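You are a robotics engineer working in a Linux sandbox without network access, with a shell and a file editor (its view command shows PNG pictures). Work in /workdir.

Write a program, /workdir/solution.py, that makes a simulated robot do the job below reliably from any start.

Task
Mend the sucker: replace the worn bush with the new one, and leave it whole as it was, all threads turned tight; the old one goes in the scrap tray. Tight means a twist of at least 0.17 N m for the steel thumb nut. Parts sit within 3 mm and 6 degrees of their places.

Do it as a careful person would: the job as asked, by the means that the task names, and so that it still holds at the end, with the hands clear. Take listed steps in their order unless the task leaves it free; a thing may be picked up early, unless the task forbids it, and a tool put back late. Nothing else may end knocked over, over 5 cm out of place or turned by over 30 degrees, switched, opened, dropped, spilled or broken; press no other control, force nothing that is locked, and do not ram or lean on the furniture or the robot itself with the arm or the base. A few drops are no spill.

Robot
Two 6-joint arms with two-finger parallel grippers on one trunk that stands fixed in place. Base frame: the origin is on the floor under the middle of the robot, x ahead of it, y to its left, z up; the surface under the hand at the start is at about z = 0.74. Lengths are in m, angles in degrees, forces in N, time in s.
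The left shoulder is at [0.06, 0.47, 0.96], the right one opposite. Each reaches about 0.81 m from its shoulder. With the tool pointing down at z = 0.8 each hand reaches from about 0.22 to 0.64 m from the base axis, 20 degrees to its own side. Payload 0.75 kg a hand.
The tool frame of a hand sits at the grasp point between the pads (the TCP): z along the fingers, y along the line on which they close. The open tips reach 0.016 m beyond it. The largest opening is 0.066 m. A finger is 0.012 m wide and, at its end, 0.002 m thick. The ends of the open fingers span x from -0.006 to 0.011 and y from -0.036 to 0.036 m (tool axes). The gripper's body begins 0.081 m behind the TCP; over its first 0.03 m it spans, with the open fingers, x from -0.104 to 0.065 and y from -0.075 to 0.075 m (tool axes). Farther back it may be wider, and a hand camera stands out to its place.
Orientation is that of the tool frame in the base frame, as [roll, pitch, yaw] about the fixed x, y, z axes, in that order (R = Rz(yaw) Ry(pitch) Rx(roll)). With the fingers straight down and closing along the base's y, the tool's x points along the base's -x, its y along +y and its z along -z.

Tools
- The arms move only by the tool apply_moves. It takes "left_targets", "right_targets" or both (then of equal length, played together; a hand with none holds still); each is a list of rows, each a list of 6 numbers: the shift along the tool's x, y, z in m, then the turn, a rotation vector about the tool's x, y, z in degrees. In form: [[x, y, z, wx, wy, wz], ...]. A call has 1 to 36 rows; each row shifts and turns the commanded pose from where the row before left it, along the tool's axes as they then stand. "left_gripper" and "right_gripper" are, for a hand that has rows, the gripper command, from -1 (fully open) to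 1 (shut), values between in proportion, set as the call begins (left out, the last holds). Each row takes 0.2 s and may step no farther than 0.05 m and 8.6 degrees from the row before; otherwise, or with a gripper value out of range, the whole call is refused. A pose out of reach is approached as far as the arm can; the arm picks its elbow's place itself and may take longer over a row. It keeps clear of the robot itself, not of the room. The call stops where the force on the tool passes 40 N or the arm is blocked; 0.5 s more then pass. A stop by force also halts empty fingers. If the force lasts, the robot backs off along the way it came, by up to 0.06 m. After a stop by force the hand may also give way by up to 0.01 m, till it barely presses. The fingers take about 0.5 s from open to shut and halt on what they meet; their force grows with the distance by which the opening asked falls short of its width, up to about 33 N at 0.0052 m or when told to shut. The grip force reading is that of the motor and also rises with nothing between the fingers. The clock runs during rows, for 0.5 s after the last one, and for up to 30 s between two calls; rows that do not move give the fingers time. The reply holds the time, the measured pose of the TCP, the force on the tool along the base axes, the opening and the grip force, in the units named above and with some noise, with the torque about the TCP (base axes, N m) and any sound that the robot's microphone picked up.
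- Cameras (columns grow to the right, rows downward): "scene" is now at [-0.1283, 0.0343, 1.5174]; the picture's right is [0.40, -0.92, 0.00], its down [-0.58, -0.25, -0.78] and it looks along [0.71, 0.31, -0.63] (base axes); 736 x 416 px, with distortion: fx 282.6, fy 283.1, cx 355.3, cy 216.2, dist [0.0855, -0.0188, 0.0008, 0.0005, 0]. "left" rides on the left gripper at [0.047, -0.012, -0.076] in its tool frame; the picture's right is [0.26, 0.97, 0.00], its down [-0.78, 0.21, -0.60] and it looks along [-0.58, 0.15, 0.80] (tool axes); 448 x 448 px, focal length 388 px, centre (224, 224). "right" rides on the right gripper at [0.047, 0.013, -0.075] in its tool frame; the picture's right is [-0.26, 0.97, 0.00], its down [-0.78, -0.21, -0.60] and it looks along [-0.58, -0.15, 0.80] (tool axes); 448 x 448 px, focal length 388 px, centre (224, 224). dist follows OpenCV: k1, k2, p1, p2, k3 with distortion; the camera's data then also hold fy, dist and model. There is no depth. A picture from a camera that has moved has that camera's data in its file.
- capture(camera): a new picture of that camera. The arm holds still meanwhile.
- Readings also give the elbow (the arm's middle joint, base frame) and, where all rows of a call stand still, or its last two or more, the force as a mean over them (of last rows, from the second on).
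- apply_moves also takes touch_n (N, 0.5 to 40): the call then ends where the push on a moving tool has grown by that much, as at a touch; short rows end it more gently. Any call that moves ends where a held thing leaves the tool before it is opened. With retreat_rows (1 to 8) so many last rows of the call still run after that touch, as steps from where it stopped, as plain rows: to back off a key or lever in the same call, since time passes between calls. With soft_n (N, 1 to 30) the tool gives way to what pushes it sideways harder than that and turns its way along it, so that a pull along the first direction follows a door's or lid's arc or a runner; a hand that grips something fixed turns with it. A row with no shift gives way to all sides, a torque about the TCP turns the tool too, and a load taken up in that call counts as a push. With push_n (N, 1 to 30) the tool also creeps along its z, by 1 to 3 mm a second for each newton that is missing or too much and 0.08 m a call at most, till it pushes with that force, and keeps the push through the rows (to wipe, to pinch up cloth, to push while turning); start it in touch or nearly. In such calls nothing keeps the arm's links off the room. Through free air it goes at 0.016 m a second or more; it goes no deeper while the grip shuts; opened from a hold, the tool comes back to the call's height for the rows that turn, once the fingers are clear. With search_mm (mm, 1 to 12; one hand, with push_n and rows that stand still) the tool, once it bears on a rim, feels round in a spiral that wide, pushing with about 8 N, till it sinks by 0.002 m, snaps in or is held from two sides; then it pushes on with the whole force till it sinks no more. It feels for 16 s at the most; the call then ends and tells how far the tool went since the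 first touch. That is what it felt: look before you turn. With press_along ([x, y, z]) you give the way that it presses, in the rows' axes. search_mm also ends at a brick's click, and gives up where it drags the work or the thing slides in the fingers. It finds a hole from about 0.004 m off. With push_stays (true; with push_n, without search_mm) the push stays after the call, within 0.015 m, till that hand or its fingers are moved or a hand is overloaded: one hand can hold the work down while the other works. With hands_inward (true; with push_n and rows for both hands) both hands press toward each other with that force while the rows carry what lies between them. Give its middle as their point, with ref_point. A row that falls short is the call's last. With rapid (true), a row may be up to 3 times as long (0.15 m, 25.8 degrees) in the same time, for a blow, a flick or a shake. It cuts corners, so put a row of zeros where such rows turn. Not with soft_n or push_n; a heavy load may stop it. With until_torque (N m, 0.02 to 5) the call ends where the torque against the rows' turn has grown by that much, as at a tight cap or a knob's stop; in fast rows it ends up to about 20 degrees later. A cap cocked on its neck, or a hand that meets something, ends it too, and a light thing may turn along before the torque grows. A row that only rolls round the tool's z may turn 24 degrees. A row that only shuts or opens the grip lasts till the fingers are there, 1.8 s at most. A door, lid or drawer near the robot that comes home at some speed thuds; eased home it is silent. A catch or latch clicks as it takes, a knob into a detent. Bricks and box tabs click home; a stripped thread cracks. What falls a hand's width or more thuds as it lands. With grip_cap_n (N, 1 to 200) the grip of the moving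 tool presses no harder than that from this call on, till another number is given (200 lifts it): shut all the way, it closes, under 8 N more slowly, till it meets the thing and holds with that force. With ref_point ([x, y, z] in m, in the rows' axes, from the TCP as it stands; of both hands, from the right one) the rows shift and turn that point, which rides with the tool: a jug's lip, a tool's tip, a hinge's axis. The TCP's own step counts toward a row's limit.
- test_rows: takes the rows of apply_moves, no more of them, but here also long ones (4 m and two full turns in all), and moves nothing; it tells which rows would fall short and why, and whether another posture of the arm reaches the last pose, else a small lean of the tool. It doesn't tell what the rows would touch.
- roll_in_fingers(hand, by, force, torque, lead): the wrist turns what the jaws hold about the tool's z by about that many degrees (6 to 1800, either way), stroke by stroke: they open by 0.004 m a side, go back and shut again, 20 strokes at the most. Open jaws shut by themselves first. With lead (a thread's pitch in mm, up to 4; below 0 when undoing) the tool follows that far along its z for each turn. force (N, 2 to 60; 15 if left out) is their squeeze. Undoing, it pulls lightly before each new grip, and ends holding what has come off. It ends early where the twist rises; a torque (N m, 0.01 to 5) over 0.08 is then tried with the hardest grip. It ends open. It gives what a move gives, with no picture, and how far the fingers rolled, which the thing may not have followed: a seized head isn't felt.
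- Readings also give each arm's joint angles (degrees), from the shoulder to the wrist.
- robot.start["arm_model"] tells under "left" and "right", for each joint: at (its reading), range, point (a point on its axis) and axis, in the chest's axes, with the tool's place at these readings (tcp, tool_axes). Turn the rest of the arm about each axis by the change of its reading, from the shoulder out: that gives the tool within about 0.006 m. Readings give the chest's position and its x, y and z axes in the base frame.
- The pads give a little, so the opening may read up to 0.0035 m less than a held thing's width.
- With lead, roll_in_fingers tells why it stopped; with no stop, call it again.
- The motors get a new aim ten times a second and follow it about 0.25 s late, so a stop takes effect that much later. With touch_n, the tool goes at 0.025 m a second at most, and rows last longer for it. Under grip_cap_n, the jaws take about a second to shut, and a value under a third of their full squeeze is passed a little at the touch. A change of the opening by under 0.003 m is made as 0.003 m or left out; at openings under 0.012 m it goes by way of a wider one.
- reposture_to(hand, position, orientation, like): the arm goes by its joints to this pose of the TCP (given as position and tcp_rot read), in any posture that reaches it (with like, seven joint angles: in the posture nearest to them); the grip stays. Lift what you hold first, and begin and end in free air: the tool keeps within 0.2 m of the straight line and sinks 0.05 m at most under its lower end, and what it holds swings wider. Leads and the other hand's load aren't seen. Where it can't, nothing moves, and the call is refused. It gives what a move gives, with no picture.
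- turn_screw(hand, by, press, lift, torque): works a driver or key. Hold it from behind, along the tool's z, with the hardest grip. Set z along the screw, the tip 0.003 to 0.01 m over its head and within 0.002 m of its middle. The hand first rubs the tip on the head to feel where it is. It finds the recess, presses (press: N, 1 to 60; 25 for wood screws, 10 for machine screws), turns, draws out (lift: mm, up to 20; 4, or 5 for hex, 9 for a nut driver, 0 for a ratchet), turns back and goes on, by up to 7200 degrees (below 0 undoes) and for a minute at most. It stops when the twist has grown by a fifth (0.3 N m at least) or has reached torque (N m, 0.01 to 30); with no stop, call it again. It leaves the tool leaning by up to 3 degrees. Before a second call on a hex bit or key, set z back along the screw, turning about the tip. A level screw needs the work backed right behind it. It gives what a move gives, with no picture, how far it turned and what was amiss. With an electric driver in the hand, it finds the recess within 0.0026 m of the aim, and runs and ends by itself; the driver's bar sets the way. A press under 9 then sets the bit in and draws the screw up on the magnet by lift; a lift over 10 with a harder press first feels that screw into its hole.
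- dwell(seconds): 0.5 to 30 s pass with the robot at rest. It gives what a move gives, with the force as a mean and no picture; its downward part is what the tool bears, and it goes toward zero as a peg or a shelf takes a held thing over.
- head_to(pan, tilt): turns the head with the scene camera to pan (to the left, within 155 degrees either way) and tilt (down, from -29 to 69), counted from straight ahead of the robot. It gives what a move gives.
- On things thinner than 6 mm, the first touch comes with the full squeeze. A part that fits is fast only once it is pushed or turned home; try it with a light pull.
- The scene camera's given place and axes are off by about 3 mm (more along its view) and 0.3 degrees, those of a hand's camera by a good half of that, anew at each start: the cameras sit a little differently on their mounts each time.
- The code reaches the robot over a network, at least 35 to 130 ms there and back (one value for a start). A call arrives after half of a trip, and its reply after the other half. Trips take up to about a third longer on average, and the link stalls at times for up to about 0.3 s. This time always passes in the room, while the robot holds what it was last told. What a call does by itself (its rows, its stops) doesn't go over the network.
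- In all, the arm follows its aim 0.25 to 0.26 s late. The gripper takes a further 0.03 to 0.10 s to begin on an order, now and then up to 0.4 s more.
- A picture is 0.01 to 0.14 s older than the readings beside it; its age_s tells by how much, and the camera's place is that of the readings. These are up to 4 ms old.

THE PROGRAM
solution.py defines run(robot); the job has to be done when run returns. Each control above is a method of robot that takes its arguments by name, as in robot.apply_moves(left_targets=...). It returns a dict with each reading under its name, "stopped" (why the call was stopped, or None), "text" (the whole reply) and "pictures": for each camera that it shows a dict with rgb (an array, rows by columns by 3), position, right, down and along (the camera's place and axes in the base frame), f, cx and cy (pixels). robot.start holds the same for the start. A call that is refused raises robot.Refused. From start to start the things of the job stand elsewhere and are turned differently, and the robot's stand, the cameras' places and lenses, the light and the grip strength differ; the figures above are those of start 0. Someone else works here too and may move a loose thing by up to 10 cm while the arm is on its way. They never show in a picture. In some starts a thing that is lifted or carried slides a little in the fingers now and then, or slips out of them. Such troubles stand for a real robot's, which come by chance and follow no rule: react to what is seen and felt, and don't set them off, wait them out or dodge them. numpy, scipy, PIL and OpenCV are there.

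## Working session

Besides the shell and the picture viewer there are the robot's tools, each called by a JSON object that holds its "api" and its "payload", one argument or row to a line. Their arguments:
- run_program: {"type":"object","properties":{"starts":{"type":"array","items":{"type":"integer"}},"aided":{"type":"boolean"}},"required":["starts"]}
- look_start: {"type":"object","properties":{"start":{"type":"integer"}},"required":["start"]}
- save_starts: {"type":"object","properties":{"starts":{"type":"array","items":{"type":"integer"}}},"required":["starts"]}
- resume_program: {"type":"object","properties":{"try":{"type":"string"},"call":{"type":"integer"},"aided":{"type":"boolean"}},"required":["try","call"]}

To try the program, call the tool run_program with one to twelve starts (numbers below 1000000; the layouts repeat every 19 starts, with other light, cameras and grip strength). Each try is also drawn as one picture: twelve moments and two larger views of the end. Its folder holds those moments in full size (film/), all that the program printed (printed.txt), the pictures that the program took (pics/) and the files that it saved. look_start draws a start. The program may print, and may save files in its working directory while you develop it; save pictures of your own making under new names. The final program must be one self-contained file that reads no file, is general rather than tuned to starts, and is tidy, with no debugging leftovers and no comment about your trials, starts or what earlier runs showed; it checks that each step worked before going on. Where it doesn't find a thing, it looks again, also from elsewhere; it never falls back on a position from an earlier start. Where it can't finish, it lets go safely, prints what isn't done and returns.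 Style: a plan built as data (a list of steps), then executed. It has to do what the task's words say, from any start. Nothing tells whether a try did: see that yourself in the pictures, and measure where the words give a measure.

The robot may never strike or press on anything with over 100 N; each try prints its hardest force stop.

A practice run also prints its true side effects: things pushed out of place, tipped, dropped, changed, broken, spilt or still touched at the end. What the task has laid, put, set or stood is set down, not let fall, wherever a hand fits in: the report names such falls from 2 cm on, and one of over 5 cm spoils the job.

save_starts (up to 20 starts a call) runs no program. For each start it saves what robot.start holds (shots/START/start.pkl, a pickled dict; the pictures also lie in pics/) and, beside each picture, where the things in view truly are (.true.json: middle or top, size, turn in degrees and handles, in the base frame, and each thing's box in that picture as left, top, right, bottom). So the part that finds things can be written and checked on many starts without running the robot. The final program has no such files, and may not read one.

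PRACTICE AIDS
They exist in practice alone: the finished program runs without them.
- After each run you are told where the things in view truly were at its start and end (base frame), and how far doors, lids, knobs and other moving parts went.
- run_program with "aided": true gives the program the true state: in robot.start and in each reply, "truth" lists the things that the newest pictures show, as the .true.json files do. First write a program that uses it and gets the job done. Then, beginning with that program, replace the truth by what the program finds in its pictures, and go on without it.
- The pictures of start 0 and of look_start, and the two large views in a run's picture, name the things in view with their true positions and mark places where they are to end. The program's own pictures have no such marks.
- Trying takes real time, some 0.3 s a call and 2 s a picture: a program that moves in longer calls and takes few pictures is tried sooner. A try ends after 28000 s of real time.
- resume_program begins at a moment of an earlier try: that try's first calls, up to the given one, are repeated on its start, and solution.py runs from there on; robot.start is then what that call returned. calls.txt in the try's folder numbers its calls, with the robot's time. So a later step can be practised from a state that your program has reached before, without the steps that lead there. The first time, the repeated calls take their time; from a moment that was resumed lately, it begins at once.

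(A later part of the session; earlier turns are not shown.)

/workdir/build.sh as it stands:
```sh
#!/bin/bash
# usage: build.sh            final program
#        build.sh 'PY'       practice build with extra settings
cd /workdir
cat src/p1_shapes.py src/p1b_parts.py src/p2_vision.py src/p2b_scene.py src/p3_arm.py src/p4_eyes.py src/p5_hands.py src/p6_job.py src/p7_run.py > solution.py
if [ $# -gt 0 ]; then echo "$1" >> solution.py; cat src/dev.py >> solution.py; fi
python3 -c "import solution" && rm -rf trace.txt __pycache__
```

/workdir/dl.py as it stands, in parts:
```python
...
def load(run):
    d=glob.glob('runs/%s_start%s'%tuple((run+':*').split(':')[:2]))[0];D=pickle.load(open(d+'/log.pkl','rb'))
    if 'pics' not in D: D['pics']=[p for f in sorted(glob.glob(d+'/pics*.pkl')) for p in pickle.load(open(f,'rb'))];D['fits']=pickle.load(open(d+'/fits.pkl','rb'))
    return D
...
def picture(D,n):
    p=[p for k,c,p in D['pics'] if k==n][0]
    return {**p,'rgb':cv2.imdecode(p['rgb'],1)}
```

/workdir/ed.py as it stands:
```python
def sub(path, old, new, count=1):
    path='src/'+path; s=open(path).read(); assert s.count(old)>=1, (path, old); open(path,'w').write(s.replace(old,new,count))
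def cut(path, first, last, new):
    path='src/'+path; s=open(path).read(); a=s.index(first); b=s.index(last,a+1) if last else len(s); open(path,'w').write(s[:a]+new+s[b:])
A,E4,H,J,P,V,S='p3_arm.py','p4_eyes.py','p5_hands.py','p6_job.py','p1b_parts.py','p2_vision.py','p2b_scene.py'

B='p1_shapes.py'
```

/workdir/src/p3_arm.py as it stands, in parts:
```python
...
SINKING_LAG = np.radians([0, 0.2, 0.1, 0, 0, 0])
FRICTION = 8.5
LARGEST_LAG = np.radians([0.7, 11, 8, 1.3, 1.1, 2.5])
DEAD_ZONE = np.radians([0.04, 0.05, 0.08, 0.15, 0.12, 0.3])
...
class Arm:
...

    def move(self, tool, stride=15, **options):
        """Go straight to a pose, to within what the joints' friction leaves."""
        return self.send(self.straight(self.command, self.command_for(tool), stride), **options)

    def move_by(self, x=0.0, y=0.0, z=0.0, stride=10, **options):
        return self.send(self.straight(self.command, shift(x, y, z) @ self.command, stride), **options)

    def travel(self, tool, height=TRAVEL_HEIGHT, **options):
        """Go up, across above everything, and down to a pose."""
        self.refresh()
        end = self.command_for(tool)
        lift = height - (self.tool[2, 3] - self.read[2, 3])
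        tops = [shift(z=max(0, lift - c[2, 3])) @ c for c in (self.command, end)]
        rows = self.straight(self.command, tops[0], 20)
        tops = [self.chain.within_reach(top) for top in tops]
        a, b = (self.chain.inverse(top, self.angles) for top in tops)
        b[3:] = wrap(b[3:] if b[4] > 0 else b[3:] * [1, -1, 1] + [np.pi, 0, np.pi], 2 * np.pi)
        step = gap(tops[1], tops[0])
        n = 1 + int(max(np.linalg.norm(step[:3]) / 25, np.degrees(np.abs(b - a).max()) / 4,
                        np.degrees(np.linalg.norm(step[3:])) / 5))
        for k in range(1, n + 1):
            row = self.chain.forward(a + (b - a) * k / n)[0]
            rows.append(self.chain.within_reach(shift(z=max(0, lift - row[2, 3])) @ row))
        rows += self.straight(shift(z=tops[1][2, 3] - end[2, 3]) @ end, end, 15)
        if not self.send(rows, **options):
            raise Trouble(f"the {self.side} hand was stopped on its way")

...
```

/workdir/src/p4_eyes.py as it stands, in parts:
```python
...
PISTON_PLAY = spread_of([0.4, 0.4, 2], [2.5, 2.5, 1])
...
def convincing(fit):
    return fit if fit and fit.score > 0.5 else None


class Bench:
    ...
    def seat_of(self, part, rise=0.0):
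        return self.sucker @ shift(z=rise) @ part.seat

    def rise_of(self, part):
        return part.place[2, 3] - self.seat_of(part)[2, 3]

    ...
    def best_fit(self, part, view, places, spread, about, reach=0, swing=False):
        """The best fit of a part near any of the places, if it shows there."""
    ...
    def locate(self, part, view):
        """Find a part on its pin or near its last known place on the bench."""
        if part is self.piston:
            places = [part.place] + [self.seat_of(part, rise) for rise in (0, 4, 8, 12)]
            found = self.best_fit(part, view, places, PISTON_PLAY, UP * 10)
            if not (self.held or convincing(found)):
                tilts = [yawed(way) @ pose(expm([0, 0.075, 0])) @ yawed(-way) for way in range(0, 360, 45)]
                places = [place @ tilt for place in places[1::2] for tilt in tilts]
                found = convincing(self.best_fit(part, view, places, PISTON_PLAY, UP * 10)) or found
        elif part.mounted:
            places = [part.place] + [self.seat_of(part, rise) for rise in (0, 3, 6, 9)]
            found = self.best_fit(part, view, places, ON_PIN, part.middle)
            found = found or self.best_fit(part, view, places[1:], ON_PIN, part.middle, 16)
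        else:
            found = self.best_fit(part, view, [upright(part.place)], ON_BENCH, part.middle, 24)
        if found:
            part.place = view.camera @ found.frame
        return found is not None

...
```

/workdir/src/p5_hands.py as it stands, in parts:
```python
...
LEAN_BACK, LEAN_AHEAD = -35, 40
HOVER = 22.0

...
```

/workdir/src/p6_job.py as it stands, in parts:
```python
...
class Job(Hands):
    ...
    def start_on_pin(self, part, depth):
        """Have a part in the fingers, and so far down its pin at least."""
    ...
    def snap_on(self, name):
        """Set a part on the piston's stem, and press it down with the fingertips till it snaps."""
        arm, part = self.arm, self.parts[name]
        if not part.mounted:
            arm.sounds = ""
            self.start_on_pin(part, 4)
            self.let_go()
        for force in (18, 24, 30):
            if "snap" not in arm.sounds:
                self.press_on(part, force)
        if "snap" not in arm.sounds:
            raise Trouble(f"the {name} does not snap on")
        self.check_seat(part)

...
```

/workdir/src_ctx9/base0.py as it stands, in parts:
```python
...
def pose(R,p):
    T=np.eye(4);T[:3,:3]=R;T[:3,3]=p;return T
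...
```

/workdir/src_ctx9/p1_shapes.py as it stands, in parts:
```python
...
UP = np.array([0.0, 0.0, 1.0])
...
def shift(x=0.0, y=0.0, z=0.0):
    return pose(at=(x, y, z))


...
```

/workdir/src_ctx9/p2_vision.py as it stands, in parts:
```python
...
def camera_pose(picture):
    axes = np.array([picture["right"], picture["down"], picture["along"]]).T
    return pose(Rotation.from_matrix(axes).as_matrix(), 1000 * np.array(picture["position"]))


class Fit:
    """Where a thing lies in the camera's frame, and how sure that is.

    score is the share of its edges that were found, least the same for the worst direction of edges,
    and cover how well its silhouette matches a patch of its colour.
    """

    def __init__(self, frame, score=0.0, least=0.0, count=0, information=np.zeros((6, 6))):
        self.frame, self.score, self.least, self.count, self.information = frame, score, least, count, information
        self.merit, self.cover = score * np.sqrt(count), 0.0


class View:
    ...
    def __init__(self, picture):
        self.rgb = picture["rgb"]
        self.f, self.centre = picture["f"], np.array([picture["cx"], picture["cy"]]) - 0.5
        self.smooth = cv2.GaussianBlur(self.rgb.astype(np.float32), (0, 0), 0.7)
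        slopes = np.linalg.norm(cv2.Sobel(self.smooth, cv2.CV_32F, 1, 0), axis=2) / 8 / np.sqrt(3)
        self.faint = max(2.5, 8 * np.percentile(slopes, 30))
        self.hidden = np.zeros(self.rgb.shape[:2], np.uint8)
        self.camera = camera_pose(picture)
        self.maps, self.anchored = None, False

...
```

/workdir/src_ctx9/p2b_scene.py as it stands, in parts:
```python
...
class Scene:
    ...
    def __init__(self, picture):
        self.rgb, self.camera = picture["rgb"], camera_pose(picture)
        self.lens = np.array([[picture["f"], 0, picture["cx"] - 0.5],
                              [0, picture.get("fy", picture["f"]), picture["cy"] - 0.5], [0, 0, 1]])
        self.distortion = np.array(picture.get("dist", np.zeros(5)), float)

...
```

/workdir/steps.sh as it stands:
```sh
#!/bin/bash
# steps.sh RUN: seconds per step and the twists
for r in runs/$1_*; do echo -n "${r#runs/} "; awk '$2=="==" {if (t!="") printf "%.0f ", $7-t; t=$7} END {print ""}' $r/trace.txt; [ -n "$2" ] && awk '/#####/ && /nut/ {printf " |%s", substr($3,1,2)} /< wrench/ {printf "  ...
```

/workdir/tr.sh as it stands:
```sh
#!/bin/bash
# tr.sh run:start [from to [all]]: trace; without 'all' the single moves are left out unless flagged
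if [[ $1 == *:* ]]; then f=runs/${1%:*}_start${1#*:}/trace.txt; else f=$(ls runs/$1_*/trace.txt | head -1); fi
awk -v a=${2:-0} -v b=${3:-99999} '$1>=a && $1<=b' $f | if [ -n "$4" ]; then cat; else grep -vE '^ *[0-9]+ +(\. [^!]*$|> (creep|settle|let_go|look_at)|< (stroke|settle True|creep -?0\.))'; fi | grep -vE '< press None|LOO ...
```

```bash
cd /workdir && python3 - <<'E'
from ed import *
sub(A,"        tops = [shift(z=max(0, lift - c[2, 3])) @ c for c in (self.command, end)]\n",
"        tops = [shift(z=max(least, lift - c[2, 3])) @ c for c, least in ((self.command, 0), (end, BACKLASH))]\n")
sub(A,"FRICTION = 8.5\n","FRICTION, BACKLASH = 8.5, 24.0\n")
sub(A,'''"""Go up, across above everything, and down to a pose."""''','''"""Go up, across above everything, and down to a pose, so that friction always holds the arm back alike."""''')
cut(A,"    def move(self, tool","    def move_by","")
sub(H,"HOVER = 22.0","HOVER = 18.0")
E
./build.sh 'TRIES=5'; ./steps.sh 050 1 | cut -c1-200; grep -c "> settle" runs/050_start4*/trace.txt | head -3
```

```text
050_start38 23 36 36 28 54 56 131 133 43 58 61 65 49 183 175 22 21 66 365 7 
 |lo 20 3 |lo 24 4 |un |un |sc 27 |sc 31 |ti 29 |ti 34
050_start39 22 34 33 27 61 54 125 171 45 50 20 50 54 205 172 23 22 49 133 9 
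 |lo 13 4 |lo 21 0 |un |un |sc 33 |sc 27 |ti 30 |ti 26
050_start40 22 37 38 27 54 56 129 131 43 59 62 82 51 160 160 19 21 50 386 8 
 |lo 17 5 |lo 17 0 |un |un |sc 33 |sc 30 |ti 30 |ti 31
050_start41 22 34 35 29 36 57 137 190 42 54 60 64 54 243 161 23 23 46 280 9 
 |lo 10 |lo 17 1 |un |un |sc 27 |sc 26 |ti 34 |ti 25
050_start42 23 35 34 27 43 54 131 213 44 50 5 275 48 230 171 32 23 51 227 8 
 |lo 11 |lo 18 3 |un |un |sc 31 |sc 28 |ti 23 37 |ti 28
050_start43 22 41 35 29 54 58 139 162 46 52 6 95 55 223 182 38 22 82 175 8 
 |lo 17 2 |lo 19 1 |un |un |sc 36 |sc 27 |ti 24 30 |ti 28
050_start44 22 36 37 32 41 54 127 160 45 49 5 82 58 249 172 22 23 50 328 9 
 |lo 10 |lo 23 6 |un |un |sc 10 27 |sc 28 |ti 37 |ti 29
050_start45 35 42 35 28 50 55 136 175 45 51 6 143 53 239 180 23 23 65 60 10 
 |lo 18 6 |lo 12 2 |un |un |sc 26 |sc 27 |ti 30 |ti 26
050_start46 22 36 35 32 43 58 135 235 50 52 61 113 52 263 184 21 25 51 543 
 |lo 9 |lo 24 7 |un |un |sc 29 |sc 32 |ti 35 |ti 33
050_start47 22 40 35 27 148 69 122 127 39 53 63 65 45 168 158 18 70 47 127 8 
 |lo 29 34 26 28 13 0 |lo 35 39 0 |un |un |sc 31 |sc 35 |ti 30 |ti 25 30
050_start48 27 43 38 27 54 57 135 136 46 52 5 103 56 231 200 22 27 65 168 8 
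 |lo 17 0 |lo 18 6 |un |un |sc 39 |sc 34 |ti 31 |ti 27
050_start49 21 36 35 28 56 54 129 143 40 52 5 90 51 169 161 18 22 49 550 8 
 |lo 15 8 |lo 23 4 |un |un |sc 30 |sc 30 |ti 30 |ti 27
runs/050_start40/trace.txt:44
runs/050_start41/trace.txt:52
runs/050_start42/trace.txt:55
```

{"api": "run_program", "payload": {
  "starts": [42,46,50,51,52,53,54,55,56,57,58,59],
  "aided": true
}}

```text
start 42: the program ran to its end; ended at 1392 s after 1024 calls; force stops 0; side effects: none; picture: runs/051_start42/film.png
truly, at the start (base frame, m): sucker piston middle [0.54, 0.17, 0.802], turned -90.0 degrees; new bush middle [0.662, 0.236, 0.755], turned -79.0 degrees; blue cover plate middle [0.54, 0.17, 0.804], turned -90.0 degrees; white spacer ring middle [0.54, 0.17, 0.832], turned -90.0 degrees; steel thumb nut middle [0.54, 0.215, 0.814], turned -90.0 degrees; steel thumb nut middle [0.54, 0.125, 0.814], turned -90.0 degrees; red sucker cup middle [0.54, 0.17, 0.847], turned -90.0 degrees; worn bush middle [0.54, 0.17, 0.793], turned -90.0 degrees; scrap tray top [0.27, -0.11, 0.744], turned -101.0 degrees; scrap tray middle [0.27, -0.11, 0.752], turned -101.0 degrees
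truly, at the end (base frame, m): sucker piston middle [0.541, 0.169, 0.803], turned -92.0 degrees; new bush middle [0.541, 0.169, 0.793], turned -99.0 degrees; blue cover plate middle [0.54, 0.17, 0.804], turned -89.0 degrees; white spacer ring middle [0.541, 0.169, 0.832], turned -98.0 degrees; steel thumb nut middle [0.54, 0.215, 0.814], turned -131.0 degrees; steel thumb nut middle [0.54, 0.125, 0.814], turned -105.0 degrees; red sucker cup middle [0.542, 0.169, 0.848], turned -90.0 degrees; worn bush middle [0.272, -0.11, 0.759], turned -118.0 degrees; scrap tray top [0.27, -0.11, 0.744], turned -101.0 degrees; scrap tray middle [0.27, -0.11, 0.752], turned -101.0 degrees
The sucker is mended, and the worn bush is in the scrap tray.

calls 1024 pictures 108 real 1320 clock 1391.5

start 46: the program ran to its end; ended at 1598 s after 1157 calls; force stops 4, the hardest at 40 N; side effects: none; picture: runs/051_start46/film.png
truly, at the start (base frame, m): sucker piston middle [0.54, 0.12, 0.802], turned -90.0 degrees; new bush middle [0.472, 0.1, 0.755], turned 139.0 degrees; blue cover plate middle [0.54, 0.12, 0.804], turned -90.0 degrees; white spacer ring middle [0.54, 0.12, 0.832], turned -90.0 degrees; steel thumb nut middle [0.54, 0.165, 0.814], turned -90.0 degrees; steel thumb nut middle [0.54, 0.075, 0.814], turned -90.0 degrees; red sucker cup middle [0.54, 0.12, 0.847], turned -90.0 degrees; worn bush middle [0.54, 0.12, 0.793], turned -90.0 degrees; scrap tray top [0.27, -0.16, 0.744], turned -101.0 degrees; scrap tray middle [0.27, -0.16, 0.752], turned -101.0 degrees
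truly, at the end (base frame, m): sucker piston middle [0.541, 0.12, 0.803], turned -96.0 degrees; new bush middle [0.54, 0.12, 0.793], turned 111.0 degrees; blue cover plate middle [0.54, 0.119, 0.804], turned -90.0 degrees; white spacer ring middle [0.541, 0.12, 0.832], turned -90.0 degrees; steel thumb nut middle [0.54, 0.165, 0.814], turned -117.0 degrees; steel thumb nut middle [0.54, 0.075, 0.814], turned -105.0 degrees; red sucker cup middle [0.542, 0.119, 0.848], turned -90.0 degrees; worn bush middle [0.264, -0.151, 0.759], turned -107.0 degrees; scrap tray top [0.27, -0.16, 0.744], turned -101.0 degrees; scrap tray middle [0.27, -0.16, 0.752], turned -101.0 degrees
The sucker is mended, and the worn bush is in the scrap tray.

calls 1157 pictures 132 real 1587 clock 1597.5

start 50: the program ran to its end; ended at 1364 s after 737 calls; force stops 0; side effects: none; picture: runs/051_start50/film.png
truly, at the start (base frame, m): new bush middle [0.555, 0.252, 0.755], turned 111.0 degrees; blue cover plate middle [0.54, 0.12, 0.804], turned -90.0 degrees; steel thumb nut middle [0.54, 0.165, 0.814], turned -90.0 degrees; steel thumb nut middle [0.54, 0.075, 0.814], turned -90.0 degrees; red sucker cup middle [0.54, 0.12, 0.847], turned -90.0 degrees; scrap tray top [0.27, -0.16, 0.744], turned -101.0 degrees; scrap tray middle [0.27, -0.16, 0.752], turned -101.0 degrees
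truly, at the end (base frame, m): sucker piston middle [0.54, 0.119, 0.803], turned -93.0 degrees; new bush middle [0.555, 0.252, 0.755], turned 111.0 degrees; blue cover plate middle [0.435, 0.356, 0.744], turned -16.0 degrees; white spacer ring middle [0.474, 0.248, 0.746], turned -82.0 degrees; steel thumb nut middle [0.403, 0.131, 0.746], turned -77.0 degrees; steel thumb nut middle [0.383, 0.249, 0.746], turned -79.0 degrees; red sucker cup middle [0.431, 0.196, 0.748], turned -91.0 degrees; worn bush middle [0.366, -0.003, 0.755], turned -105.0 degrees; scrap tray top [0.27, -0.16, 0.744], turned -101.0 degrees; scrap tray middle [0.27, -0.16, 0.752], turned -101.0 degrees
[537] scrap worn bush: the worn bush is nowhere to be seen
[586] scrap worn bush: the worn bush is nowhere to be seen
[635] scrap worn bush: the worn bush is nowhere to be seen
[684] scrap worn bush: the worn bush is nowhere to be seen
[733] scrap worn bush: the worn bush is nowhere to be seen
Not done: scrap worn bush, press piston, put on new bush, put on plate, screw on second nut, screw on first nut, tighten second nut, tighten first nut, put on ring, snap on cup, stand clear

calls 737 pictures 154 real 1309 clock 1364.3

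start 51: the program ran to its end; ended at 1437 s after 1073 calls; force stops 1, the hardest at 40 N; side effects: none; picture: runs/051_start51/film.png
truly, at the start (base frame, m): sucker piston middle [0.59, 0.22, 0.802], turned -90.0 degrees; new bush middle [0.492, 0.171, 0.755], turned -142.0 degrees; blue cover plate middle [0.59, 0.22, 0.804], turned -90.0 degrees; white spacer ring middle [0.59, 0.22, 0.832], turned -90.0 degrees; steel thumb nut middle [0.59, 0.265, 0.814], turned -90.0 degrees; steel thumb nut middle [0.59, 0.175, 0.814], turned -90.0 degrees; red sucker cup middle [0.59, 0.22, 0.847], turned -90.0 degrees; worn bush middle [0.59, 0.22, 0.793], turned -90.0 degrees; scrap tray top [0.32, -0.06, 0.744], turned -101.0 degrees; scrap tray middle [0.32, -0.06, 0.752], turned -101.0 degrees
truly, at the end (base frame, m): sucker piston middle [0.59, 0.219, 0.802], turned -78.0 degrees; new bush middle [0.59, 0.219, 0.793], turned -146.0 degrees; blue cover plate middle [0.591, 0.219, 0.804], turned -90.0 degrees; white spacer ring middle [0.59, 0.22, 0.832], turned -97.0 degrees; steel thumb nut middle [0.59, 0.265, 0.814], turned -63.0 degrees; steel thumb nut middle [0.59, 0.175, 0.814], turned -107.0 degrees; red sucker cup middle [0.59, 0.219, 0.847], turned -89.0 degrees; worn bush middle [0.324, -0.062, 0.759], turned -112.0 degrees; scrap tray top [0.32, -0.06, 0.744], turned -101.0 degrees; scrap tray middle [0.32, -0.06, 0.752], turned -101.0 degrees
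The sucker is mended, and the worn bush is in the scrap tray.

calls 1073 pictures 113 real 1350 clock 1437.2

start 52: the program ran to its end; ended at 1400 s after 1043 calls; force stops 0; side effects: none; picture: runs/051_start52/film.png
truly, at the start (base frame, m): sucker piston middle [0.509, 0.255, 0.802], turned -45.0 degrees; new bush middle [0.331, 0.201, 0.755], turned -157.0 degrees; blue cover plate middle [0.509, 0.255, 0.804], turned -45.0 degrees; white spacer ring middle [0.509, 0.255, 0.832], turned -45.0 degrees; steel thumb nut middle [0.477, 0.286, 0.814], turned -45.0 degrees; steel thumb nut middle [0.541, 0.223, 0.814], turned -45.0 degrees; red sucker cup middle [0.509, 0.255, 0.847], turned -45.0 degrees; worn bush middle [0.509, 0.255, 0.793], turned -45.0 degrees; scrap tray top [0.516, -0.134, 0.744], turned -56.0 degrees; leaflet middle [0.726, 0.406, 0.873], turned -46.0 degrees; scrap tray middle [0.516, -0.134, 0.752], turned -56.0 degrees
truly, at the end (base frame, m): sucker piston middle [0.509, 0.255, 0.803], turned -39.0 degrees; new bush middle [0.509, 0.255, 0.793], turned -134.0 degrees; blue cover plate middle [0.509, 0.255, 0.804], turned -46.0 degrees; white spacer ring middle [0.508, 0.255, 0.832], turned -41.0 degrees; steel thumb nut middle [0.477, 0.286, 0.814], turned -81.0 degrees; steel thumb nut middle [0.541, 0.223, 0.814], turned -77.0 degrees; red sucker cup middle [0.509, 0.255, 0.847], turned -105.0 degrees; worn bush middle [0.513, -0.134, 0.759], turned -99.0 degrees; scrap tray top [0.516, -0.134, 0.744], turned -56.0 degrees; scrap tray middle [0.516, -0.134, 0.752], turned -56.0 degrees; leaflet middle [0.726, 0.406, 0.873], turned -46.0 degrees
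[909] snap on cup: the cup is not on its pin
The sucker is mended, and the worn bush is in the scrap tray.

calls 1043 pictures 138 real 1338 clock 1400.1

start 53: the program ran to its end; ended at 1400 s after 1046 calls; force stops 0; side effects: none; picture: runs/051_start53/film.png
truly, at the start (base frame, m): sucker piston middle [0.54, 0.17, 0.802], turned -90.0 degrees; new bush middle [0.605, 0.105, 0.755], turned -56.0 degrees; blue cover plate middle [0.54, 0.17, 0.804], turned -90.0 degrees; white spacer ring middle [0.54, 0.17, 0.832], turned -90.0 degrees; steel thumb nut middle [0.54, 0.215, 0.814], turned -90.0 degrees; steel thumb nut middle [0.54, 0.125, 0.814], turned -90.0 degrees; red sucker cup middle [0.54, 0.17, 0.847], turned -90.0 degrees; worn bush middle [0.54, 0.17, 0.793], turned -90.0 degrees; scrap tray top [0.27, -0.11, 0.744], turned -101.0 degrees; scrap tray middle [0.27, -0.11, 0.752], turned -101.0 degrees
truly, at the end (base frame, m): sucker piston middle [0.54, 0.17, 0.802], turned -85.0 degrees; new bush middle [0.54, 0.169, 0.793], turned -74.0 degrees; blue cover plate middle [0.541, 0.17, 0.804], turned -90.0 degrees; white spacer ring middle [0.54, 0.17, 0.832], turned -94.0 degrees; steel thumb nut middle [0.54, 0.215, 0.814], turned -129.0 degrees; steel thumb nut middle [0.54, 0.125, 0.814], turned -106.0 degrees; red sucker cup middle [0.54, 0.17, 0.847], turned -92.0 degrees; worn bush middle [0.278, -0.113, 0.759], turned -110.0 degrees; scrap tray top [0.27, -0.11, 0.744], turned -101.0 degrees; scrap tray middle [0.27, -0.11, 0.752], turned -101.0 degrees
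[394] take off plate: the part has left the fingers
[623] screw on second nut: the part has left the fingers
[776] screw on first nut: the part has left the fingers
The sucker is mended, and the worn bush is in the scrap tray.

calls 1046 pictures 126 real 1358 clock 1400.4

start 54: the program ran to its end; ended at 1590 s after 1209 calls; force stops 2, the hardest at 40 N; side effects: none; picture: runs/051_start54/film.png
truly, at the start (base frame, m): new bush middle [0.457, 0.131, 0.755], turned 26.0 degrees; blue cover plate middle [0.54, 0.12, 0.804], turned -90.0 degrees; white spacer ring middle [0.54, 0.12, 0.832], turned -90.0 degrees; steel thumb nut middle [0.54, 0.165, 0.814], turned -90.0 degrees; steel thumb nut middle [0.54, 0.075, 0.814], turned -90.0 degrees; red sucker cup middle [0.54, 0.12, 0.847], turned -90.0 degrees; worn bush middle [0.54, 0.12, 0.793], turned -90.0 degrees; scrap tray top [0.27, -0.16, 0.744], turned -101.0 degrees; scrap tray middle [0.27, -0.16, 0.752], turned -101.0 degrees
truly, at the end (base frame, m): sucker piston middle [0.54, 0.12, 0.802], turned -92.0 degrees; new bush middle [0.54, 0.119, 0.793], turned 40.0 degrees; blue cover plate middle [0.54, 0.12, 0.804], turned -90.0 degrees; white spacer ring middle [0.541, 0.12, 0.832], turned -88.0 degrees; steel thumb nut middle [0.54, 0.165, 0.814], turned -108.0 degrees; steel thumb nut middle [0.54, 0.075, 0.814], turned -107.0 degrees; red sucker cup middle [0.54, 0.12, 0.847], turned -91.0 degrees; worn bush middle [0.266, -0.156, 0.759], turned -108.0 degrees; scrap tray top [0.27, -0.16, 0.744], turned -101.0 degrees; scrap tray middle [0.27, -0.16, 0.752], turned -101.0 degrees
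The sucker is mended, and the worn bush is in the scrap tray.

calls 1209 pictures 117 real 1512 clock 1589.8

start 55: the program ran to its end; ended at 1382 s after 1011 calls; force stops 0; side effects: none; picture: runs/051_start55/film.png
truly, at the start (base frame, m): sucker piston middle [0.54, 0.17, 0.802], turned -90.0 degrees; new bush middle [0.621, 0.075, 0.755], turned 72.0 degrees; blue cover plate middle [0.54, 0.17, 0.804], turned -90.0 degrees; white spacer ring middle [0.54, 0.17, 0.832], turned -90.0 degrees; steel thumb nut middle [0.54, 0.215, 0.814], turned -90.0 degrees; steel thumb nut middle [0.54, 0.125, 0.814], turned -90.0 degrees; red sucker cup middle [0.54, 0.17, 0.847], turned -90.0 degrees; worn bush middle [0.54, 0.17, 0.793], turned -90.0 degrees; scrap tray top [0.487, 0.043, 0.744], turned -56.0 degrees; scrap tray middle [0.487, 0.043, 0.752], turned -56.0 degrees
truly, at the end (base frame, m): sucker piston middle [0.541, 0.169, 0.803], turned -91.0 degrees; new bush middle [0.541, 0.169, 0.793], turned 81.0 degrees; blue cover plate middle [0.541, 0.17, 0.804], turned -90.0 degrees; white spacer ring middle [0.542, 0.169, 0.832], turned -109.0 degrees; steel thumb nut middle [0.54, 0.215, 0.814], turned -127.0 degrees; steel thumb nut middle [0.54, 0.125, 0.814], turned -104.0 degrees; red sucker cup middle [0.542, 0.169, 0.848], turned -91.0 degrees; worn bush middle [0.489, 0.045, 0.759], turned -94.0 degrees; scrap tray top [0.487, 0.043, 0.744], turned -56.0 degrees; scrap tray middle [0.487, 0.043, 0.752], turned -56.0 degrees
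The sucker is mended, and the worn bush is in the scrap tray.

calls 1011 pictures 115 real 1307 clock 1382.4

start 56: the program ran to its end; ended at 1222 s after 953 calls; force stops 0; side effects: none; picture: runs/051_start56/film.png
truly, at the start (base frame, m): sucker piston middle [0.54, 0.17, 0.802], turned -90.0 degrees; new bush middle [0.609, 0.306, 0.755], turned 20.0 degrees; blue cover plate middle [0.54, 0.17, 0.804], turned -90.0 degrees; white spacer ring middle [0.54, 0.17, 0.832], turned -90.0 degrees; steel thumb nut middle [0.54, 0.215, 0.814], turned -90.0 degrees; steel thumb nut middle [0.54, 0.125, 0.814], turned -90.0 degrees; red sucker cup middle [0.54, 0.17, 0.847], turned -90.0 degrees; worn bush middle [0.54, 0.17, 0.793], turned -90.0 degrees; scrap tray top [0.27, -0.11, 0.744], turned -101.0 degrees; scrap tray middle [0.27, -0.11, 0.752], turned -101.0 degrees
truly, at the end (base frame, m): sucker piston middle [0.54, 0.17, 0.802], turned -93.0 degrees; new bush middle [0.54, 0.17, 0.793], turned -2.0 degrees; blue cover plate middle [0.541, 0.17, 0.804], turned -90.0 degrees; white spacer ring middle [0.541, 0.17, 0.832], turned -89.0 degrees; steel thumb nut middle [0.54, 0.215, 0.814], turned -132.0 degrees; steel thumb nut middle [0.54, 0.125, 0.814], turned -83.0 degrees; red sucker cup middle [0.54, 0.17, 0.847], turned -91.0 degrees; worn bush middle [0.268, -0.111, 0.759], turned -118.0 degrees; scrap tray top [0.27, -0.11, 0.744], turned -101.0 degrees; scrap tray middle [0.27, -0.11, 0.752], turned -101.0 degrees
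The sucker is mended, and the worn bush is in the scrap tray.

calls 953 pictures 104 real 1207 clock 1222.1

start 57: the program ran to its end; ended at 1226 s after 929 calls; force stops 0; side effects: none; picture: runs/051_start57/film.png
truly, at the start (base frame, m): sucker piston middle [0.509, 0.255, 0.802], turned -45.0 degrees; new bush middle [0.333, 0.271, 0.755], turned 20.0 degrees; blue cover plate middle [0.509, 0.255, 0.804], turned -45.0 degrees; white spacer ring middle [0.509, 0.255, 0.832], turned -45.0 degrees; steel thumb nut middle [0.477, 0.286, 0.814], turned -45.0 degrees; steel thumb nut middle [0.541, 0.223, 0.814], turned -45.0 degrees; red sucker cup middle [0.509, 0.255, 0.847], turned -45.0 degrees; worn bush middle [0.509, 0.255, 0.793], turned -45.0 degrees; scrap tray top [0.516, -0.134, 0.744], turned -56.0 degrees; scrap tray middle [0.516, -0.134, 0.752], turned -56.0 degrees
truly, at the end (base frame, m): sucker piston middle [0.509, 0.255, 0.802], turned -39.0 degrees; new bush middle [0.509, 0.255, 0.793], turned 47.0 degrees; blue cover plate middle [0.509, 0.255, 0.804], turned -44.0 degrees; white spacer ring middle [0.509, 0.254, 0.832], turned -45.0 degrees; steel thumb nut middle [0.477, 0.286, 0.814], turned -60.0 degrees; steel thumb nut middle [0.541, 0.223, 0.814], turned -77.0 degrees; red sucker cup middle [0.509, 0.255, 0.847], turned -43.0 degrees; worn bush middle [0.51, -0.134, 0.759], turned -100.0 degrees; scrap tray top [0.516, -0.134, 0.744], turned -56.0 degrees; scrap tray middle [0.516, -0.134, 0.752], turned -56.0 degrees
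The sucker is mended, and the worn bush is in the scrap tray.

calls 929 pictures 110 real 1183 clock 1226.2

start 58: the program ran to its end; ended at 1384 s after 1023 calls; force stops 1, the hardest at 40 N; side effects: none; picture: runs/051_start58/film.png
truly, at the start (base frame, m): new bush middle [0.515, 0.053, 0.755], turned 96.0 degrees; blue cover plate middle [0.54, 0.17, 0.804], turned -90.0 degrees; steel thumb nut middle [0.54, 0.215, 0.814], turned -90.0 degrees; steel thumb nut middle [0.54, 0.125, 0.814], turned -90.0 degrees; red sucker cup middle [0.54, 0.17, 0.847], turned -90.0 degrees; scrap tray top [0.27, -0.11, 0.744], turned -101.0 degrees; scrap tray middle [0.27, -0.11, 0.752], turned -101.0 degrees
truly, at the end (base frame, m): sucker piston middle [0.54, 0.17, 0.802], turned -92.0 degrees; new bush middle [0.54, 0.169, 0.793], turned 109.0 degrees; blue cover plate middle [0.541, 0.169, 0.804], turned -90.0 degrees; white spacer ring middle [0.54, 0.17, 0.832], turned -92.0 degrees; steel thumb nut middle [0.54, 0.215, 0.814], turned -129.0 degrees; steel thumb nut middle [0.54, 0.125, 0.814], turned -106.0 degrees; red sucker cup middle [0.54, 0.17, 0.847], turned -80.0 degrees; worn bush middle [0.27, -0.108, 0.759], turned -119.0 degrees; scrap tray top [0.27, -0.11, 0.744], turned -101.0 degrees; scrap tray middle [0.27, -0.11, 0.752], turned -101.0 degrees
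The sucker is mended, and the worn bush is in the scrap tray.

calls 1023 pictures 106 real 1302 clock 1384.0

start 59: the program ran to its end; ended at 1203 s after 929 calls; force stops 0; side effects: none; picture: runs/051_start59/film.png
truly, at the start (base frame, m): sucker piston middle [0.509, 0.255, 0.802], turned -45.0 degrees; new bush middle [0.337, 0.218, 0.755], turned -172.0 degrees; blue cover plate middle [0.509, 0.255, 0.804], turned -45.0 degrees; white spacer ring middle [0.509, 0.255, 0.832], turned -45.0 degrees; steel thumb nut middle [0.477, 0.286, 0.814], turned -45.0 degrees; steel thumb nut middle [0.541, 0.223, 0.814], turned -45.0 degrees; red sucker cup middle [0.509, 0.255, 0.847], turned -45.0 degrees; worn bush middle [0.509, 0.255, 0.793], turned -45.0 degrees; scrap tray top [0.516, -0.134, 0.744], turned -56.0 degrees; scrap tray middle [0.516, -0.134, 0.752], turned -56.0 degrees
truly, at the end (base frame, m): sucker piston middle [0.51, 0.255, 0.802], turned -34.0 degrees; new bush middle [0.51, 0.255, 0.793], turned -160.0 degrees; blue cover plate middle [0.51, 0.254, 0.804], turned -45.0 degrees; white spacer ring middle [0.51, 0.254, 0.832], turned -41.0 degrees; steel thumb nut middle [0.477, 0.286, 0.814], turned -80.0 degrees; steel thumb nut middle [0.541, 0.223, 0.814], turned -77.0 degrees; red sucker cup middle [0.51, 0.255, 0.847], turned -44.0 degrees; worn bush middle [0.515, -0.144, 0.759], turned -100.0 degrees; scrap tray top [0.516, -0.134, 0.744], turned -56.0 degrees; scrap tray middle [0.516, -0.134, 0.752], turned -56.0 degrees; leaflet middle [0.746, 0.384, 0.873], turned -57.0 degrees
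The sucker is mended, and the worn bush is in the scrap tray.

calls 929 pictures 116 real 1154 clock 1203.0
```

```bash
cd /workdir && ./tr.sh 051:50 470 500 | cut -c1-150; cat mont.py | head -30; ./tr.sh 051:52 880 910 | grep -v "< sight" | cut -c1-150
```

```text
474 < creep 3.50
477 > change_hands
478 > calibrate
480 < sight 0.46/835 corr [1.4 1.8 -2.2] [-0.3 -0.7 2.8]
481 < find_mount True 0.93/140
483 < sight 0.52/690 corr [-0.8 0.1 1] [-0.8 0.6 -0]
486 < sight 0.48/743 corr [-2.3 -0.7 1.7] [0.3 -0.3 -0.4]
486 < stance (56.80,0)
486 > reach_for worn bush 0
488 < sight 0.61/189 corr [-0.3 0.4 0.3] [0 0 0.1]
488 < locate worn bush False 0.34/241 foot [123.6 -173.2 0] mid [123.6 -173.2] tilt 0.0 | true [123 -174] foot 0 tilt 0
488 > search worn bush 
488 < scan worn bush False foot [123.6 -173.2 0] mid [123.6 -173.2] tilt 0.0 | true [123 -174] foot 0 tilt 0
490 < sight 0.51/791 corr [-1.2 0.1 0.1] [0 0.2 -0]
490 < scan worn bush True 0.41/254 foot [122.1 -172.7 -1.1] mid [122.1 -172.7] tilt 0.1 | true [123 -174] foot 0 tilt 0
493 < sight 0.61/170 corr [-0.1 -0.2 -0] [-0.1 0 0]
493 < scan worn bush False foot [122.1 -172.7 -1.1] mid [122.1 -172.7] tilt 0.1 | true [123 -174] foot 0 tilt 0
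493 > search worn bush 
493 < scan worn bush False foot [122.1 -172.7 -1.1] mid [122.1 -172.7] tilt 0.1 | true [123 -174] foot 0 tilt 0
495 < sight 0.52/799 corr [-0.7 -0.1 0.2] [0.1 0 -0]
495 < scan worn bush False 0.21/264 foot [122.1 -172.7 -1.1] mid [122.1 -172.7] tilt 0.1 | true [123 -174] foot 0 tilt 0
497 < scan worn bush False foot [122.1 -172.7 -1.1] mid [122.1 -172.7] tilt 0.1 | true [123 -174] foot 0 tilt 0
# mont.py RUN:START:n ... -> v/a.png
from dl import *
import sys
cache={};ims=[]
for a in sys.argv[1:]:
    r,s,n=a.split(':');k=r+':'+s
    if k not in cache: cache[k]=load(k)
    p=picture(cache[k],int(n));im=p['rgb'][:,:,::-1].copy();im=cv2.resize(im,(448*im.shape[1]//im.shape[0],448))
    cv2.putText(im,a,(4,16),0,0.55,(0,255,0),2);ims.append(im)
while len(ims)%3 and len(ims)>3: ims.append(ims[0]*0)
rows=[np.hstack(ims[k:k+3]) for k in range(0,len(ims),3)]
cv2.imwrite('v/a.png',np.vstack(rows))
882 < creep 3.11
883 < see_held cup 0.79/88 moved [-0.4 -0.1 0.8] [1.2 1.9 0] foot [-2.6 0.9 108.2] tilt 2.1 | true [-3 0] foot 108 tilt 3
883 < locate piston False 0.54/50 foot [0.1 0 23.8] mid [-0.8 0.4] tilt 1.2 | true [0 0] foot 16 tilt 0
886 < see_held cup 0.70/94 moved [0.6 0.1 -0.7] [0.6 -1.5 0] foot [-3.7 0.9 132.1] tilt 2.4 | true [-4 -1] foot 132 tilt 3
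886 < stance (-25.15,0)
888 < see_held cup 0.69/94 moved [0.1 0 -0.1] [0.3 -0.2 0] foot [-3.5 -0.8 121.9] tilt 0.7 | true [-4 -2] foot 123 tilt 1
888 < locate piston False 0.65/24 foot [0.1 0 23.8] mid [-0.8 0.4] tilt 1.2 | true [0 0] foot 16 tilt 0
903 < creep 2.83
904 < see_held cup 0.78/87 moved [-0.5 -0.1 0.8] [0.2 1.5 -0] foot [-1.7 0.4 107.6] tilt 1.1 | true [-2 -1] foot 108 tilt 1
904 < locate piston False 0.58/53 foot [0.1 0 23.8] mid [-0.8 0.4] tilt 1.2 | true [0 0] foot 16 tilt 0
907 > press_on cup 18
907 < stance (-25.06,0)
909 < locate cup False 0.28/141 foot [-1.8 0.2 107.7] mid [-1.6 0.3] tilt 1.1 | true [7 -69] foot -12 tilt 69
909 < press_on RAISED Trouble the cup is not on its pin
909 STEP RAISED the cup is not on its pin
909 > recover
```

```bash
cd /workdir && python3 mont.py 051:50:488 051:50:490 051:50:495 051:52:883 051:52:888 051:52:904; ./tr.sh 051:52 855 880 | grep -v "< sight" | cut -c1-150
```

```text
856 < locate ring True 0.84/91 foot [0 -0.3 86.7] mid [-0.1 -0.3] tilt 0.4 | true [1 -1] foot 85 tilt 0
856 == 18 @call 856 clock 1158.5
856 ##### snap_on cup
856 > carry_to_pin cup
856 < stance (-25.15,0)
856 > reach_for cup 0
858 < locate cup True 0.78/145 foot [-132 -53.6 -1.1] mid [-132 -53.6] tilt 0.3 | true [-132 -54] foot 0 tilt 0
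860 < locate cup True 0.72/142 foot [-131.9 -53.5 -1] mid [-131.9 -53.5] tilt 0.2 | true [-132 -54] foot 0 tilt 0
867 < creep 4.17
868 < see_held cup 0.30/85 MISSED moved [0 0 0] [0 0 0] foot [-128.7 -52.5 14.6] tilt 0.6 | true [-131 -53] foot 16 tilt 3
868 < stance (-25.15,0)
869 > thread_on cup 4
870 < see_held cup 0.33/81 MISSED moved [0 0 0] [0 0 0] foot [-0.6 -0.7 126] tilt 0.4 | true [-1 -1] foot 127 tilt 3
870 < locate piston True 0.61/26 foot [-0.1 0.1 16] mid [0 0.3] tilt 0.3 | true [0 0] foot 16 tilt 0
875 < see_held cup 0.71/95 moved [-0.5 0.6 1] [0.8 0.5 0] foot [-1.5 0.9 114.2] tilt 0.8 | true [-2 -1] foot 115 tilt 4
875 < locate piston True 0.59/26 foot [0.1 0 23.8] mid [-0.8 0.4] tilt 1.2 | true [0 0] foot 16 tilt 0
```

View /workdir/v/a.png

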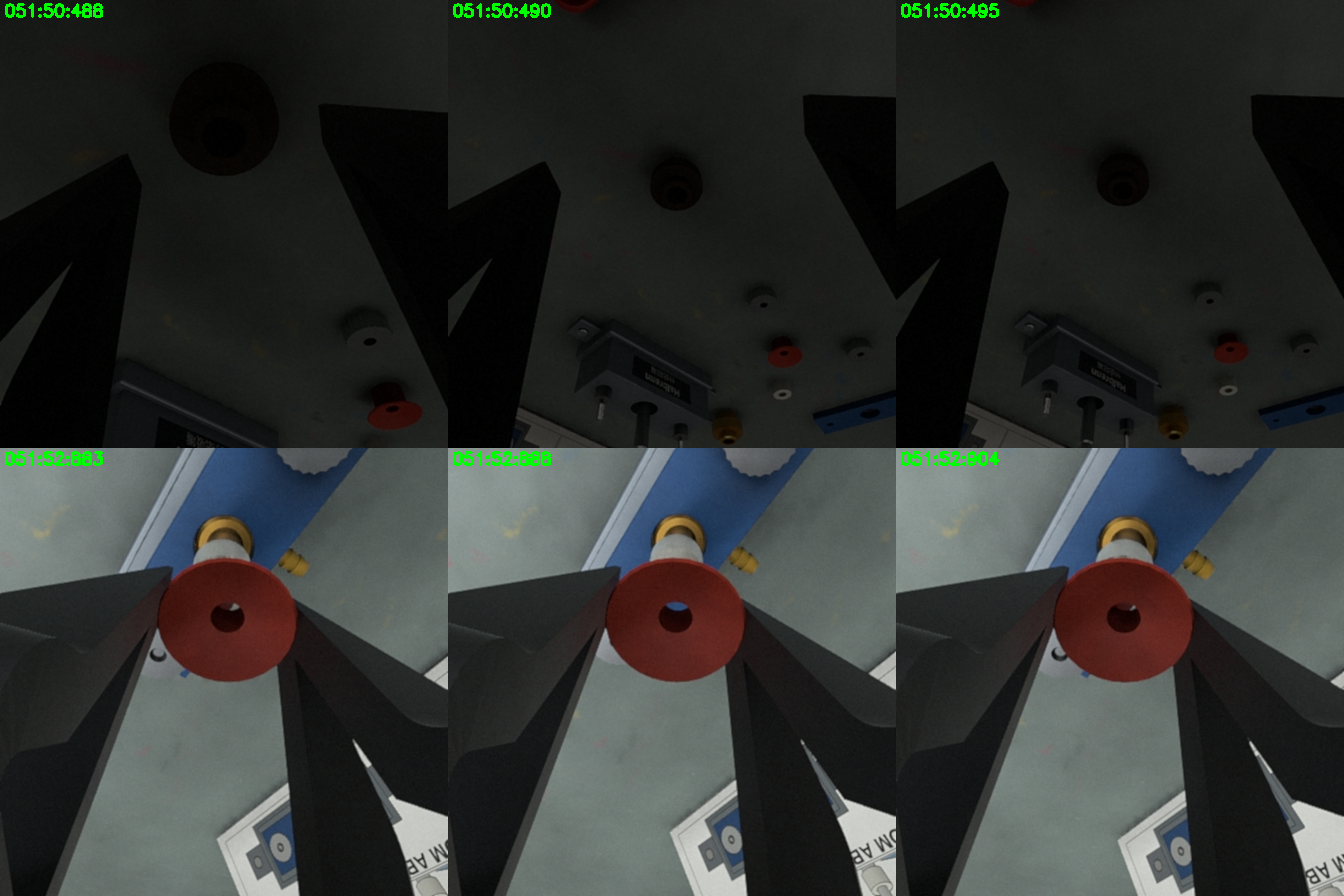

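```bash
cd /workdir && cat > t34.py <<'E'
from dl import *
import sys
for d in sorted(glob.glob('runs/05[01]_*')):
    run=d[5:8]+':'+d.split('start')[1];D=load(run);out={}
    for n,c,p in D['pics'][::2]:
        g=cv2.imdecode(p['rgb'],1).mean(2);out.setdefault(c,[]).append(np.percentile(g,80))
    print(run,*[f"{c[0]} {np.percentile(v,[0,50,100]).round().astype(int).tolist()}" for c,v in sorted(out.items())],end=' || ')
D=load('051:50');im=cv2.GaussianBlur(picture(D,488)['rgb'].astype(float),(0,0),2)
print();print(im[90,224],im[130,185],im[135,224],im[200,224],im[300,60],im[40,224],picture(D,488)['rgb'][200:230,200:230].std((0,1)))
E
python3 t34.py; for r in runs/05*_* runs/04*; do awk '/> thread_on cup/ {f=1} f&&/see_held/ {match($0,/foot \[[^]]*\]/); s=substr($0,RSTART+6,RLENGTH-7); split(s,a," "); z=a[3]} f&&/> let_go/ {printf "%.1f ", z; f=0} /RAISED/ {f=0}' $r/trace.txt; done
```

```text
050:38 l [90, 128, 147] r [125, 144, 181] s [166, 167, 168] || 050:39 l [101, 125, 162] s [122, 122, 123] || 050:40 l [95, 116, 137] r [111, 120, 170] s [136, 136, 136] || 050:41 l [90, 119, 138] r [100, 103, 205] s [176, 176, 176] || 050:42 l [104, 126, 175] s [148, 150, 152] || 050:43 l [90, 115, 130] s [125, 129, 132] || 050:44 l [99, 123, 195] s [134, 138, 142] || 050:45 l [123, 159, 189] s [166, 168, 169] || 050:46 l [112, 142, 156] r [126, 127, 241] s [173, 173, 173] || 050:47 l [102, 122, 148] r [121, 157, 194] s [160, 162, 163] || 050:48 l [98, 121, 134] s [133, 133, 133] || 050:49 l [107, 138, 160] s [153, 158, 159] || 051:42 l [105, 123, 192] s [148, 150, 152] || 051:46 l [111, 138, 159] r [128, 135, 253] s [173, 173, 173] || 051:50 l [90, 109, 140] r [12, 31, 42] s [137, 140, 140] || 051:51 l [94, 125, 190] s [148, 149, 149] || 051:52 l [91, 120, 170] r [106, 119, 180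] s [131, 132, 134] || 051:53 l [105, 124, 154] s [143, 143, 143] || 051:54 l [109, 133, 200] r [98, 117, 134] s [136, 137, 138] || 051:55 l [101, 125, 149] s [144, 144, 144] || 051:56 l [97, 124, 194] s [150, 150, 151] || 051:57 l [113, 130, 147] r [96, 119, 148] s [153, 154, 155] || 051:58 l [96, 113, 138] s [133, 135, 137] || 051:59 l [118, 143, 159] r [125, 150, 204] s [176, 177, 178] || 
[2.81 1.54 0.62] [4.59 2.65 1.  ] [0.94 0.8  0.93] [23.39 25.04 22.68] [1.45 1.16 0.84] [14.24 15.08 13.48] [1.28 1.28 1.26]
104.9 101.6 100.8 102.8 101.6 100.1 100.3 101.5 103.8 101.7 103.7 102.7 107.9 100.2 101.8 100.3 100.2 107.6 101.9 100.1 102.0 103.2 103.8 104.9 103.8 105.8 104.4 103.3 101.4 102.3 100.9 100.5 101.3 101.5 102.8 100.8 104.7 103.1 102.6 100.4 105.7 103.4 100.2 102.8 103.3 100.2 100.2 
```

```bash
cd /workdir && python3 - <<'E'
from ed import *
sub(V,'''        self.rgb = picture["rgb"]
        self.f, self.centre = picture["f"], np.array([picture["cx"], picture["cy"]]) - 0.5
        self.smooth = cv2.GaussianBlur(self.rgb.astype(np.float32), (0, 0), 0.7)
''','''        self.rgb = brightened(picture["rgb"])
        self.f, self.centre = picture["f"], np.array([picture["cx"], picture["cy"]]) - 0.5
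        self.smooth = cv2.GaussianBlur(self.rgb.astype(np.float32), (0, 0), 0.7)
''')
sub(V,'''class Fit:''','''def brightened(rgb):
    """The picture with a dark exposure made up for."""
    return cv2.convertScaleAbs(rgb, alpha=float(np.clip(100 / (np.percentile(rgb, 80) + 1), 1, 6)))


class Fit:''')
sub(S,'self.rgb, self.camera = picture["rgb"], camera_pose(picture)','self.rgb, self.camera = brightened(picture["rgb"]), camera_pose(picture)')
sub(E4,'''        if part is self.piston:
            places = [part.place] + [self.seat_of(part, rise) for rise in (0, 4, 8, 12)]
            found = self.best_fit(part, view, places, PISTON_PLAY, UP * 10)
            if not (self.held or convincing(found)):
''','''        if part is self.piston and self.held:
            found = self.best_fit(part, view, [part.place, self.seat_of(part, self.rise_of(part))], PISTON_PLAY, UP * 10)
        elif part is self.piston:
            places = [part.place] + [self.seat_of(part, rise) for rise in (0, 4, 8, 12)]
            found = self.best_fit(part, view, places, PISTON_PLAY, UP * 10)
            if not convincing(found):
''')
sub(J,"self.start_on_pin(part, 4)\n","self.start_on_pin(part, 4.6)\n")
E
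python3 t28.py 'worn' 6 051:50; python3 - <<'E'
import os;os.chdir('/workdir')
from dl import *
D=load('051:50')
print([(c,np.percentile(p['rgb'],[20,50,80,99]).tolist()) for c,p in D['start']['pictures'].items()])
cv2.imwrite('v/a.png',np.hstack([D['start']['pictures'][c]['rgb'][:,:,::-1] for c in('left','right')]))
E
```

```text
051:50 0.2s 488:wor:ok 490:wor:ok 493:wor:ok 495:wor:ok 497:wor:ok 501:wor:ok 505:wor:ok 510:wor:ok 514:wor:ok 521:wor:ok 524:wor:TILT-180/0 - 532:wor:ok 542:wor:ok 544:wor:ok 547:wor:ok 550:wor:ok 555:wor:ok 559:wor:ok 564:wor:ok 571:wor:ok 573:wor:TILT-180/0 582:wor:ok - 591:wor:ok 593:wor:ok 596:wor:ok 599:wor:ok 604:wor:ok 608:wor:ok 613:wor:ok - 620:wor:ok 622:wor:TILT-180/0 631:wor:ok 640:wor:ok 642:wor:ok 645:wor:ok 648:wor:ok 653:wor:ok 657:wor:ok 662:wor:TILT-132/0 669:wor:ok 671:wor:TILT-180/0 - 680:wor:ok 689:wor:ok 691:wor:ok 694:wor:ok 697:wor:ok 702:wor:ok 706:wor:ok 711:wor:ok 718:wor:ok 720:wor:FALSE[-119, 16] 729:wor:ok -
[('scene', [58.0, 87.0, 138.0, 209.0]), ('right', [11.0, 27.0, 30.0, 59.0]), ('left', [64.0, 105.0, 119.0, 194.0])]
```

{"api": "save_starts", "payload": {
  "starts": [100,101,102,103,104,105,106,107,108,109,110,111,112,113,114,115,116,117,118,119]
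}}

```text
shots/100: start.pkl, pics/000_scene.true.json, pics/000_right.true.json, pics/000_left.true.json
shots/101: start.pkl, pics/000_scene.true.json, pics/000_right.true.json, pics/000_left.true.json
shots/102: start.pkl, pics/000_scene.true.json, pics/000_right.true.json, pics/000_left.true.json
shots/103: start.pkl, pics/000_scene.true.json, pics/000_right.true.json, pics/000_left.true.json
shots/104: start.pkl, pics/000_scene.true.json, pics/000_right.true.json, pics/000_left.true.json
shots/105: start.pkl, pics/000_scene.true.json, pics/000_right.true.json, pics/000_left.true.json
shots/106: start.pkl, pics/000_scene.true.json, pics/000_right.true.json, pics/000_left.true.json
shots/107: start.pkl, pics/000_scene.true.json, pics/000_right.true.json, pics/000_left.true.json
shots/108: start.pkl, pics/000_scene.true.json, pics/000_right.true.json, pics/000_left.true.json
shots/109: start.pkl, pics/000_scene.true.json, pics/000_right.true.json, pics/000_left.true.json
shots/110: start.pkl, pics/000_scene.true.json, pics/000_right.true.json, pics/000_left.true.json
shots/111: start.pkl, pics/000_scene.true.json, pics/000_right.true.json, pics/000_left.true.json
shots/112: start.pkl, pics/000_scene.true.json, pics/000_right.true.json, pics/000_left.true.json
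shots/113: start.pkl, pics/000_scene.true.json, pics/000_right.true.json, pics/000_left.true.json
shots/114: start.pkl, pics/000_scene.true.json, pics/000_right.true.json, pics/000_left.true.json
shots/115: start.pkl, pics/000_scene.true.json, pics/000_right.true.json, pics/000_left.true.json
shots/116: start.pkl, pics/000_scene.true.json, pics/000_right.true.json, pics/000_left.true.json
shots/117: start.pkl, pics/000_scene.true.json, pics/000_right.true.json, pics/000_left.true.json
shots/118: start.pkl, pics/000_scene.true.json, pics/000_right.true.json, pics/000_left.true.json
shots/119: start.pkl, pics/000_scene.true.json, pics/000_right.true.json, pics/000_left.true.json
```

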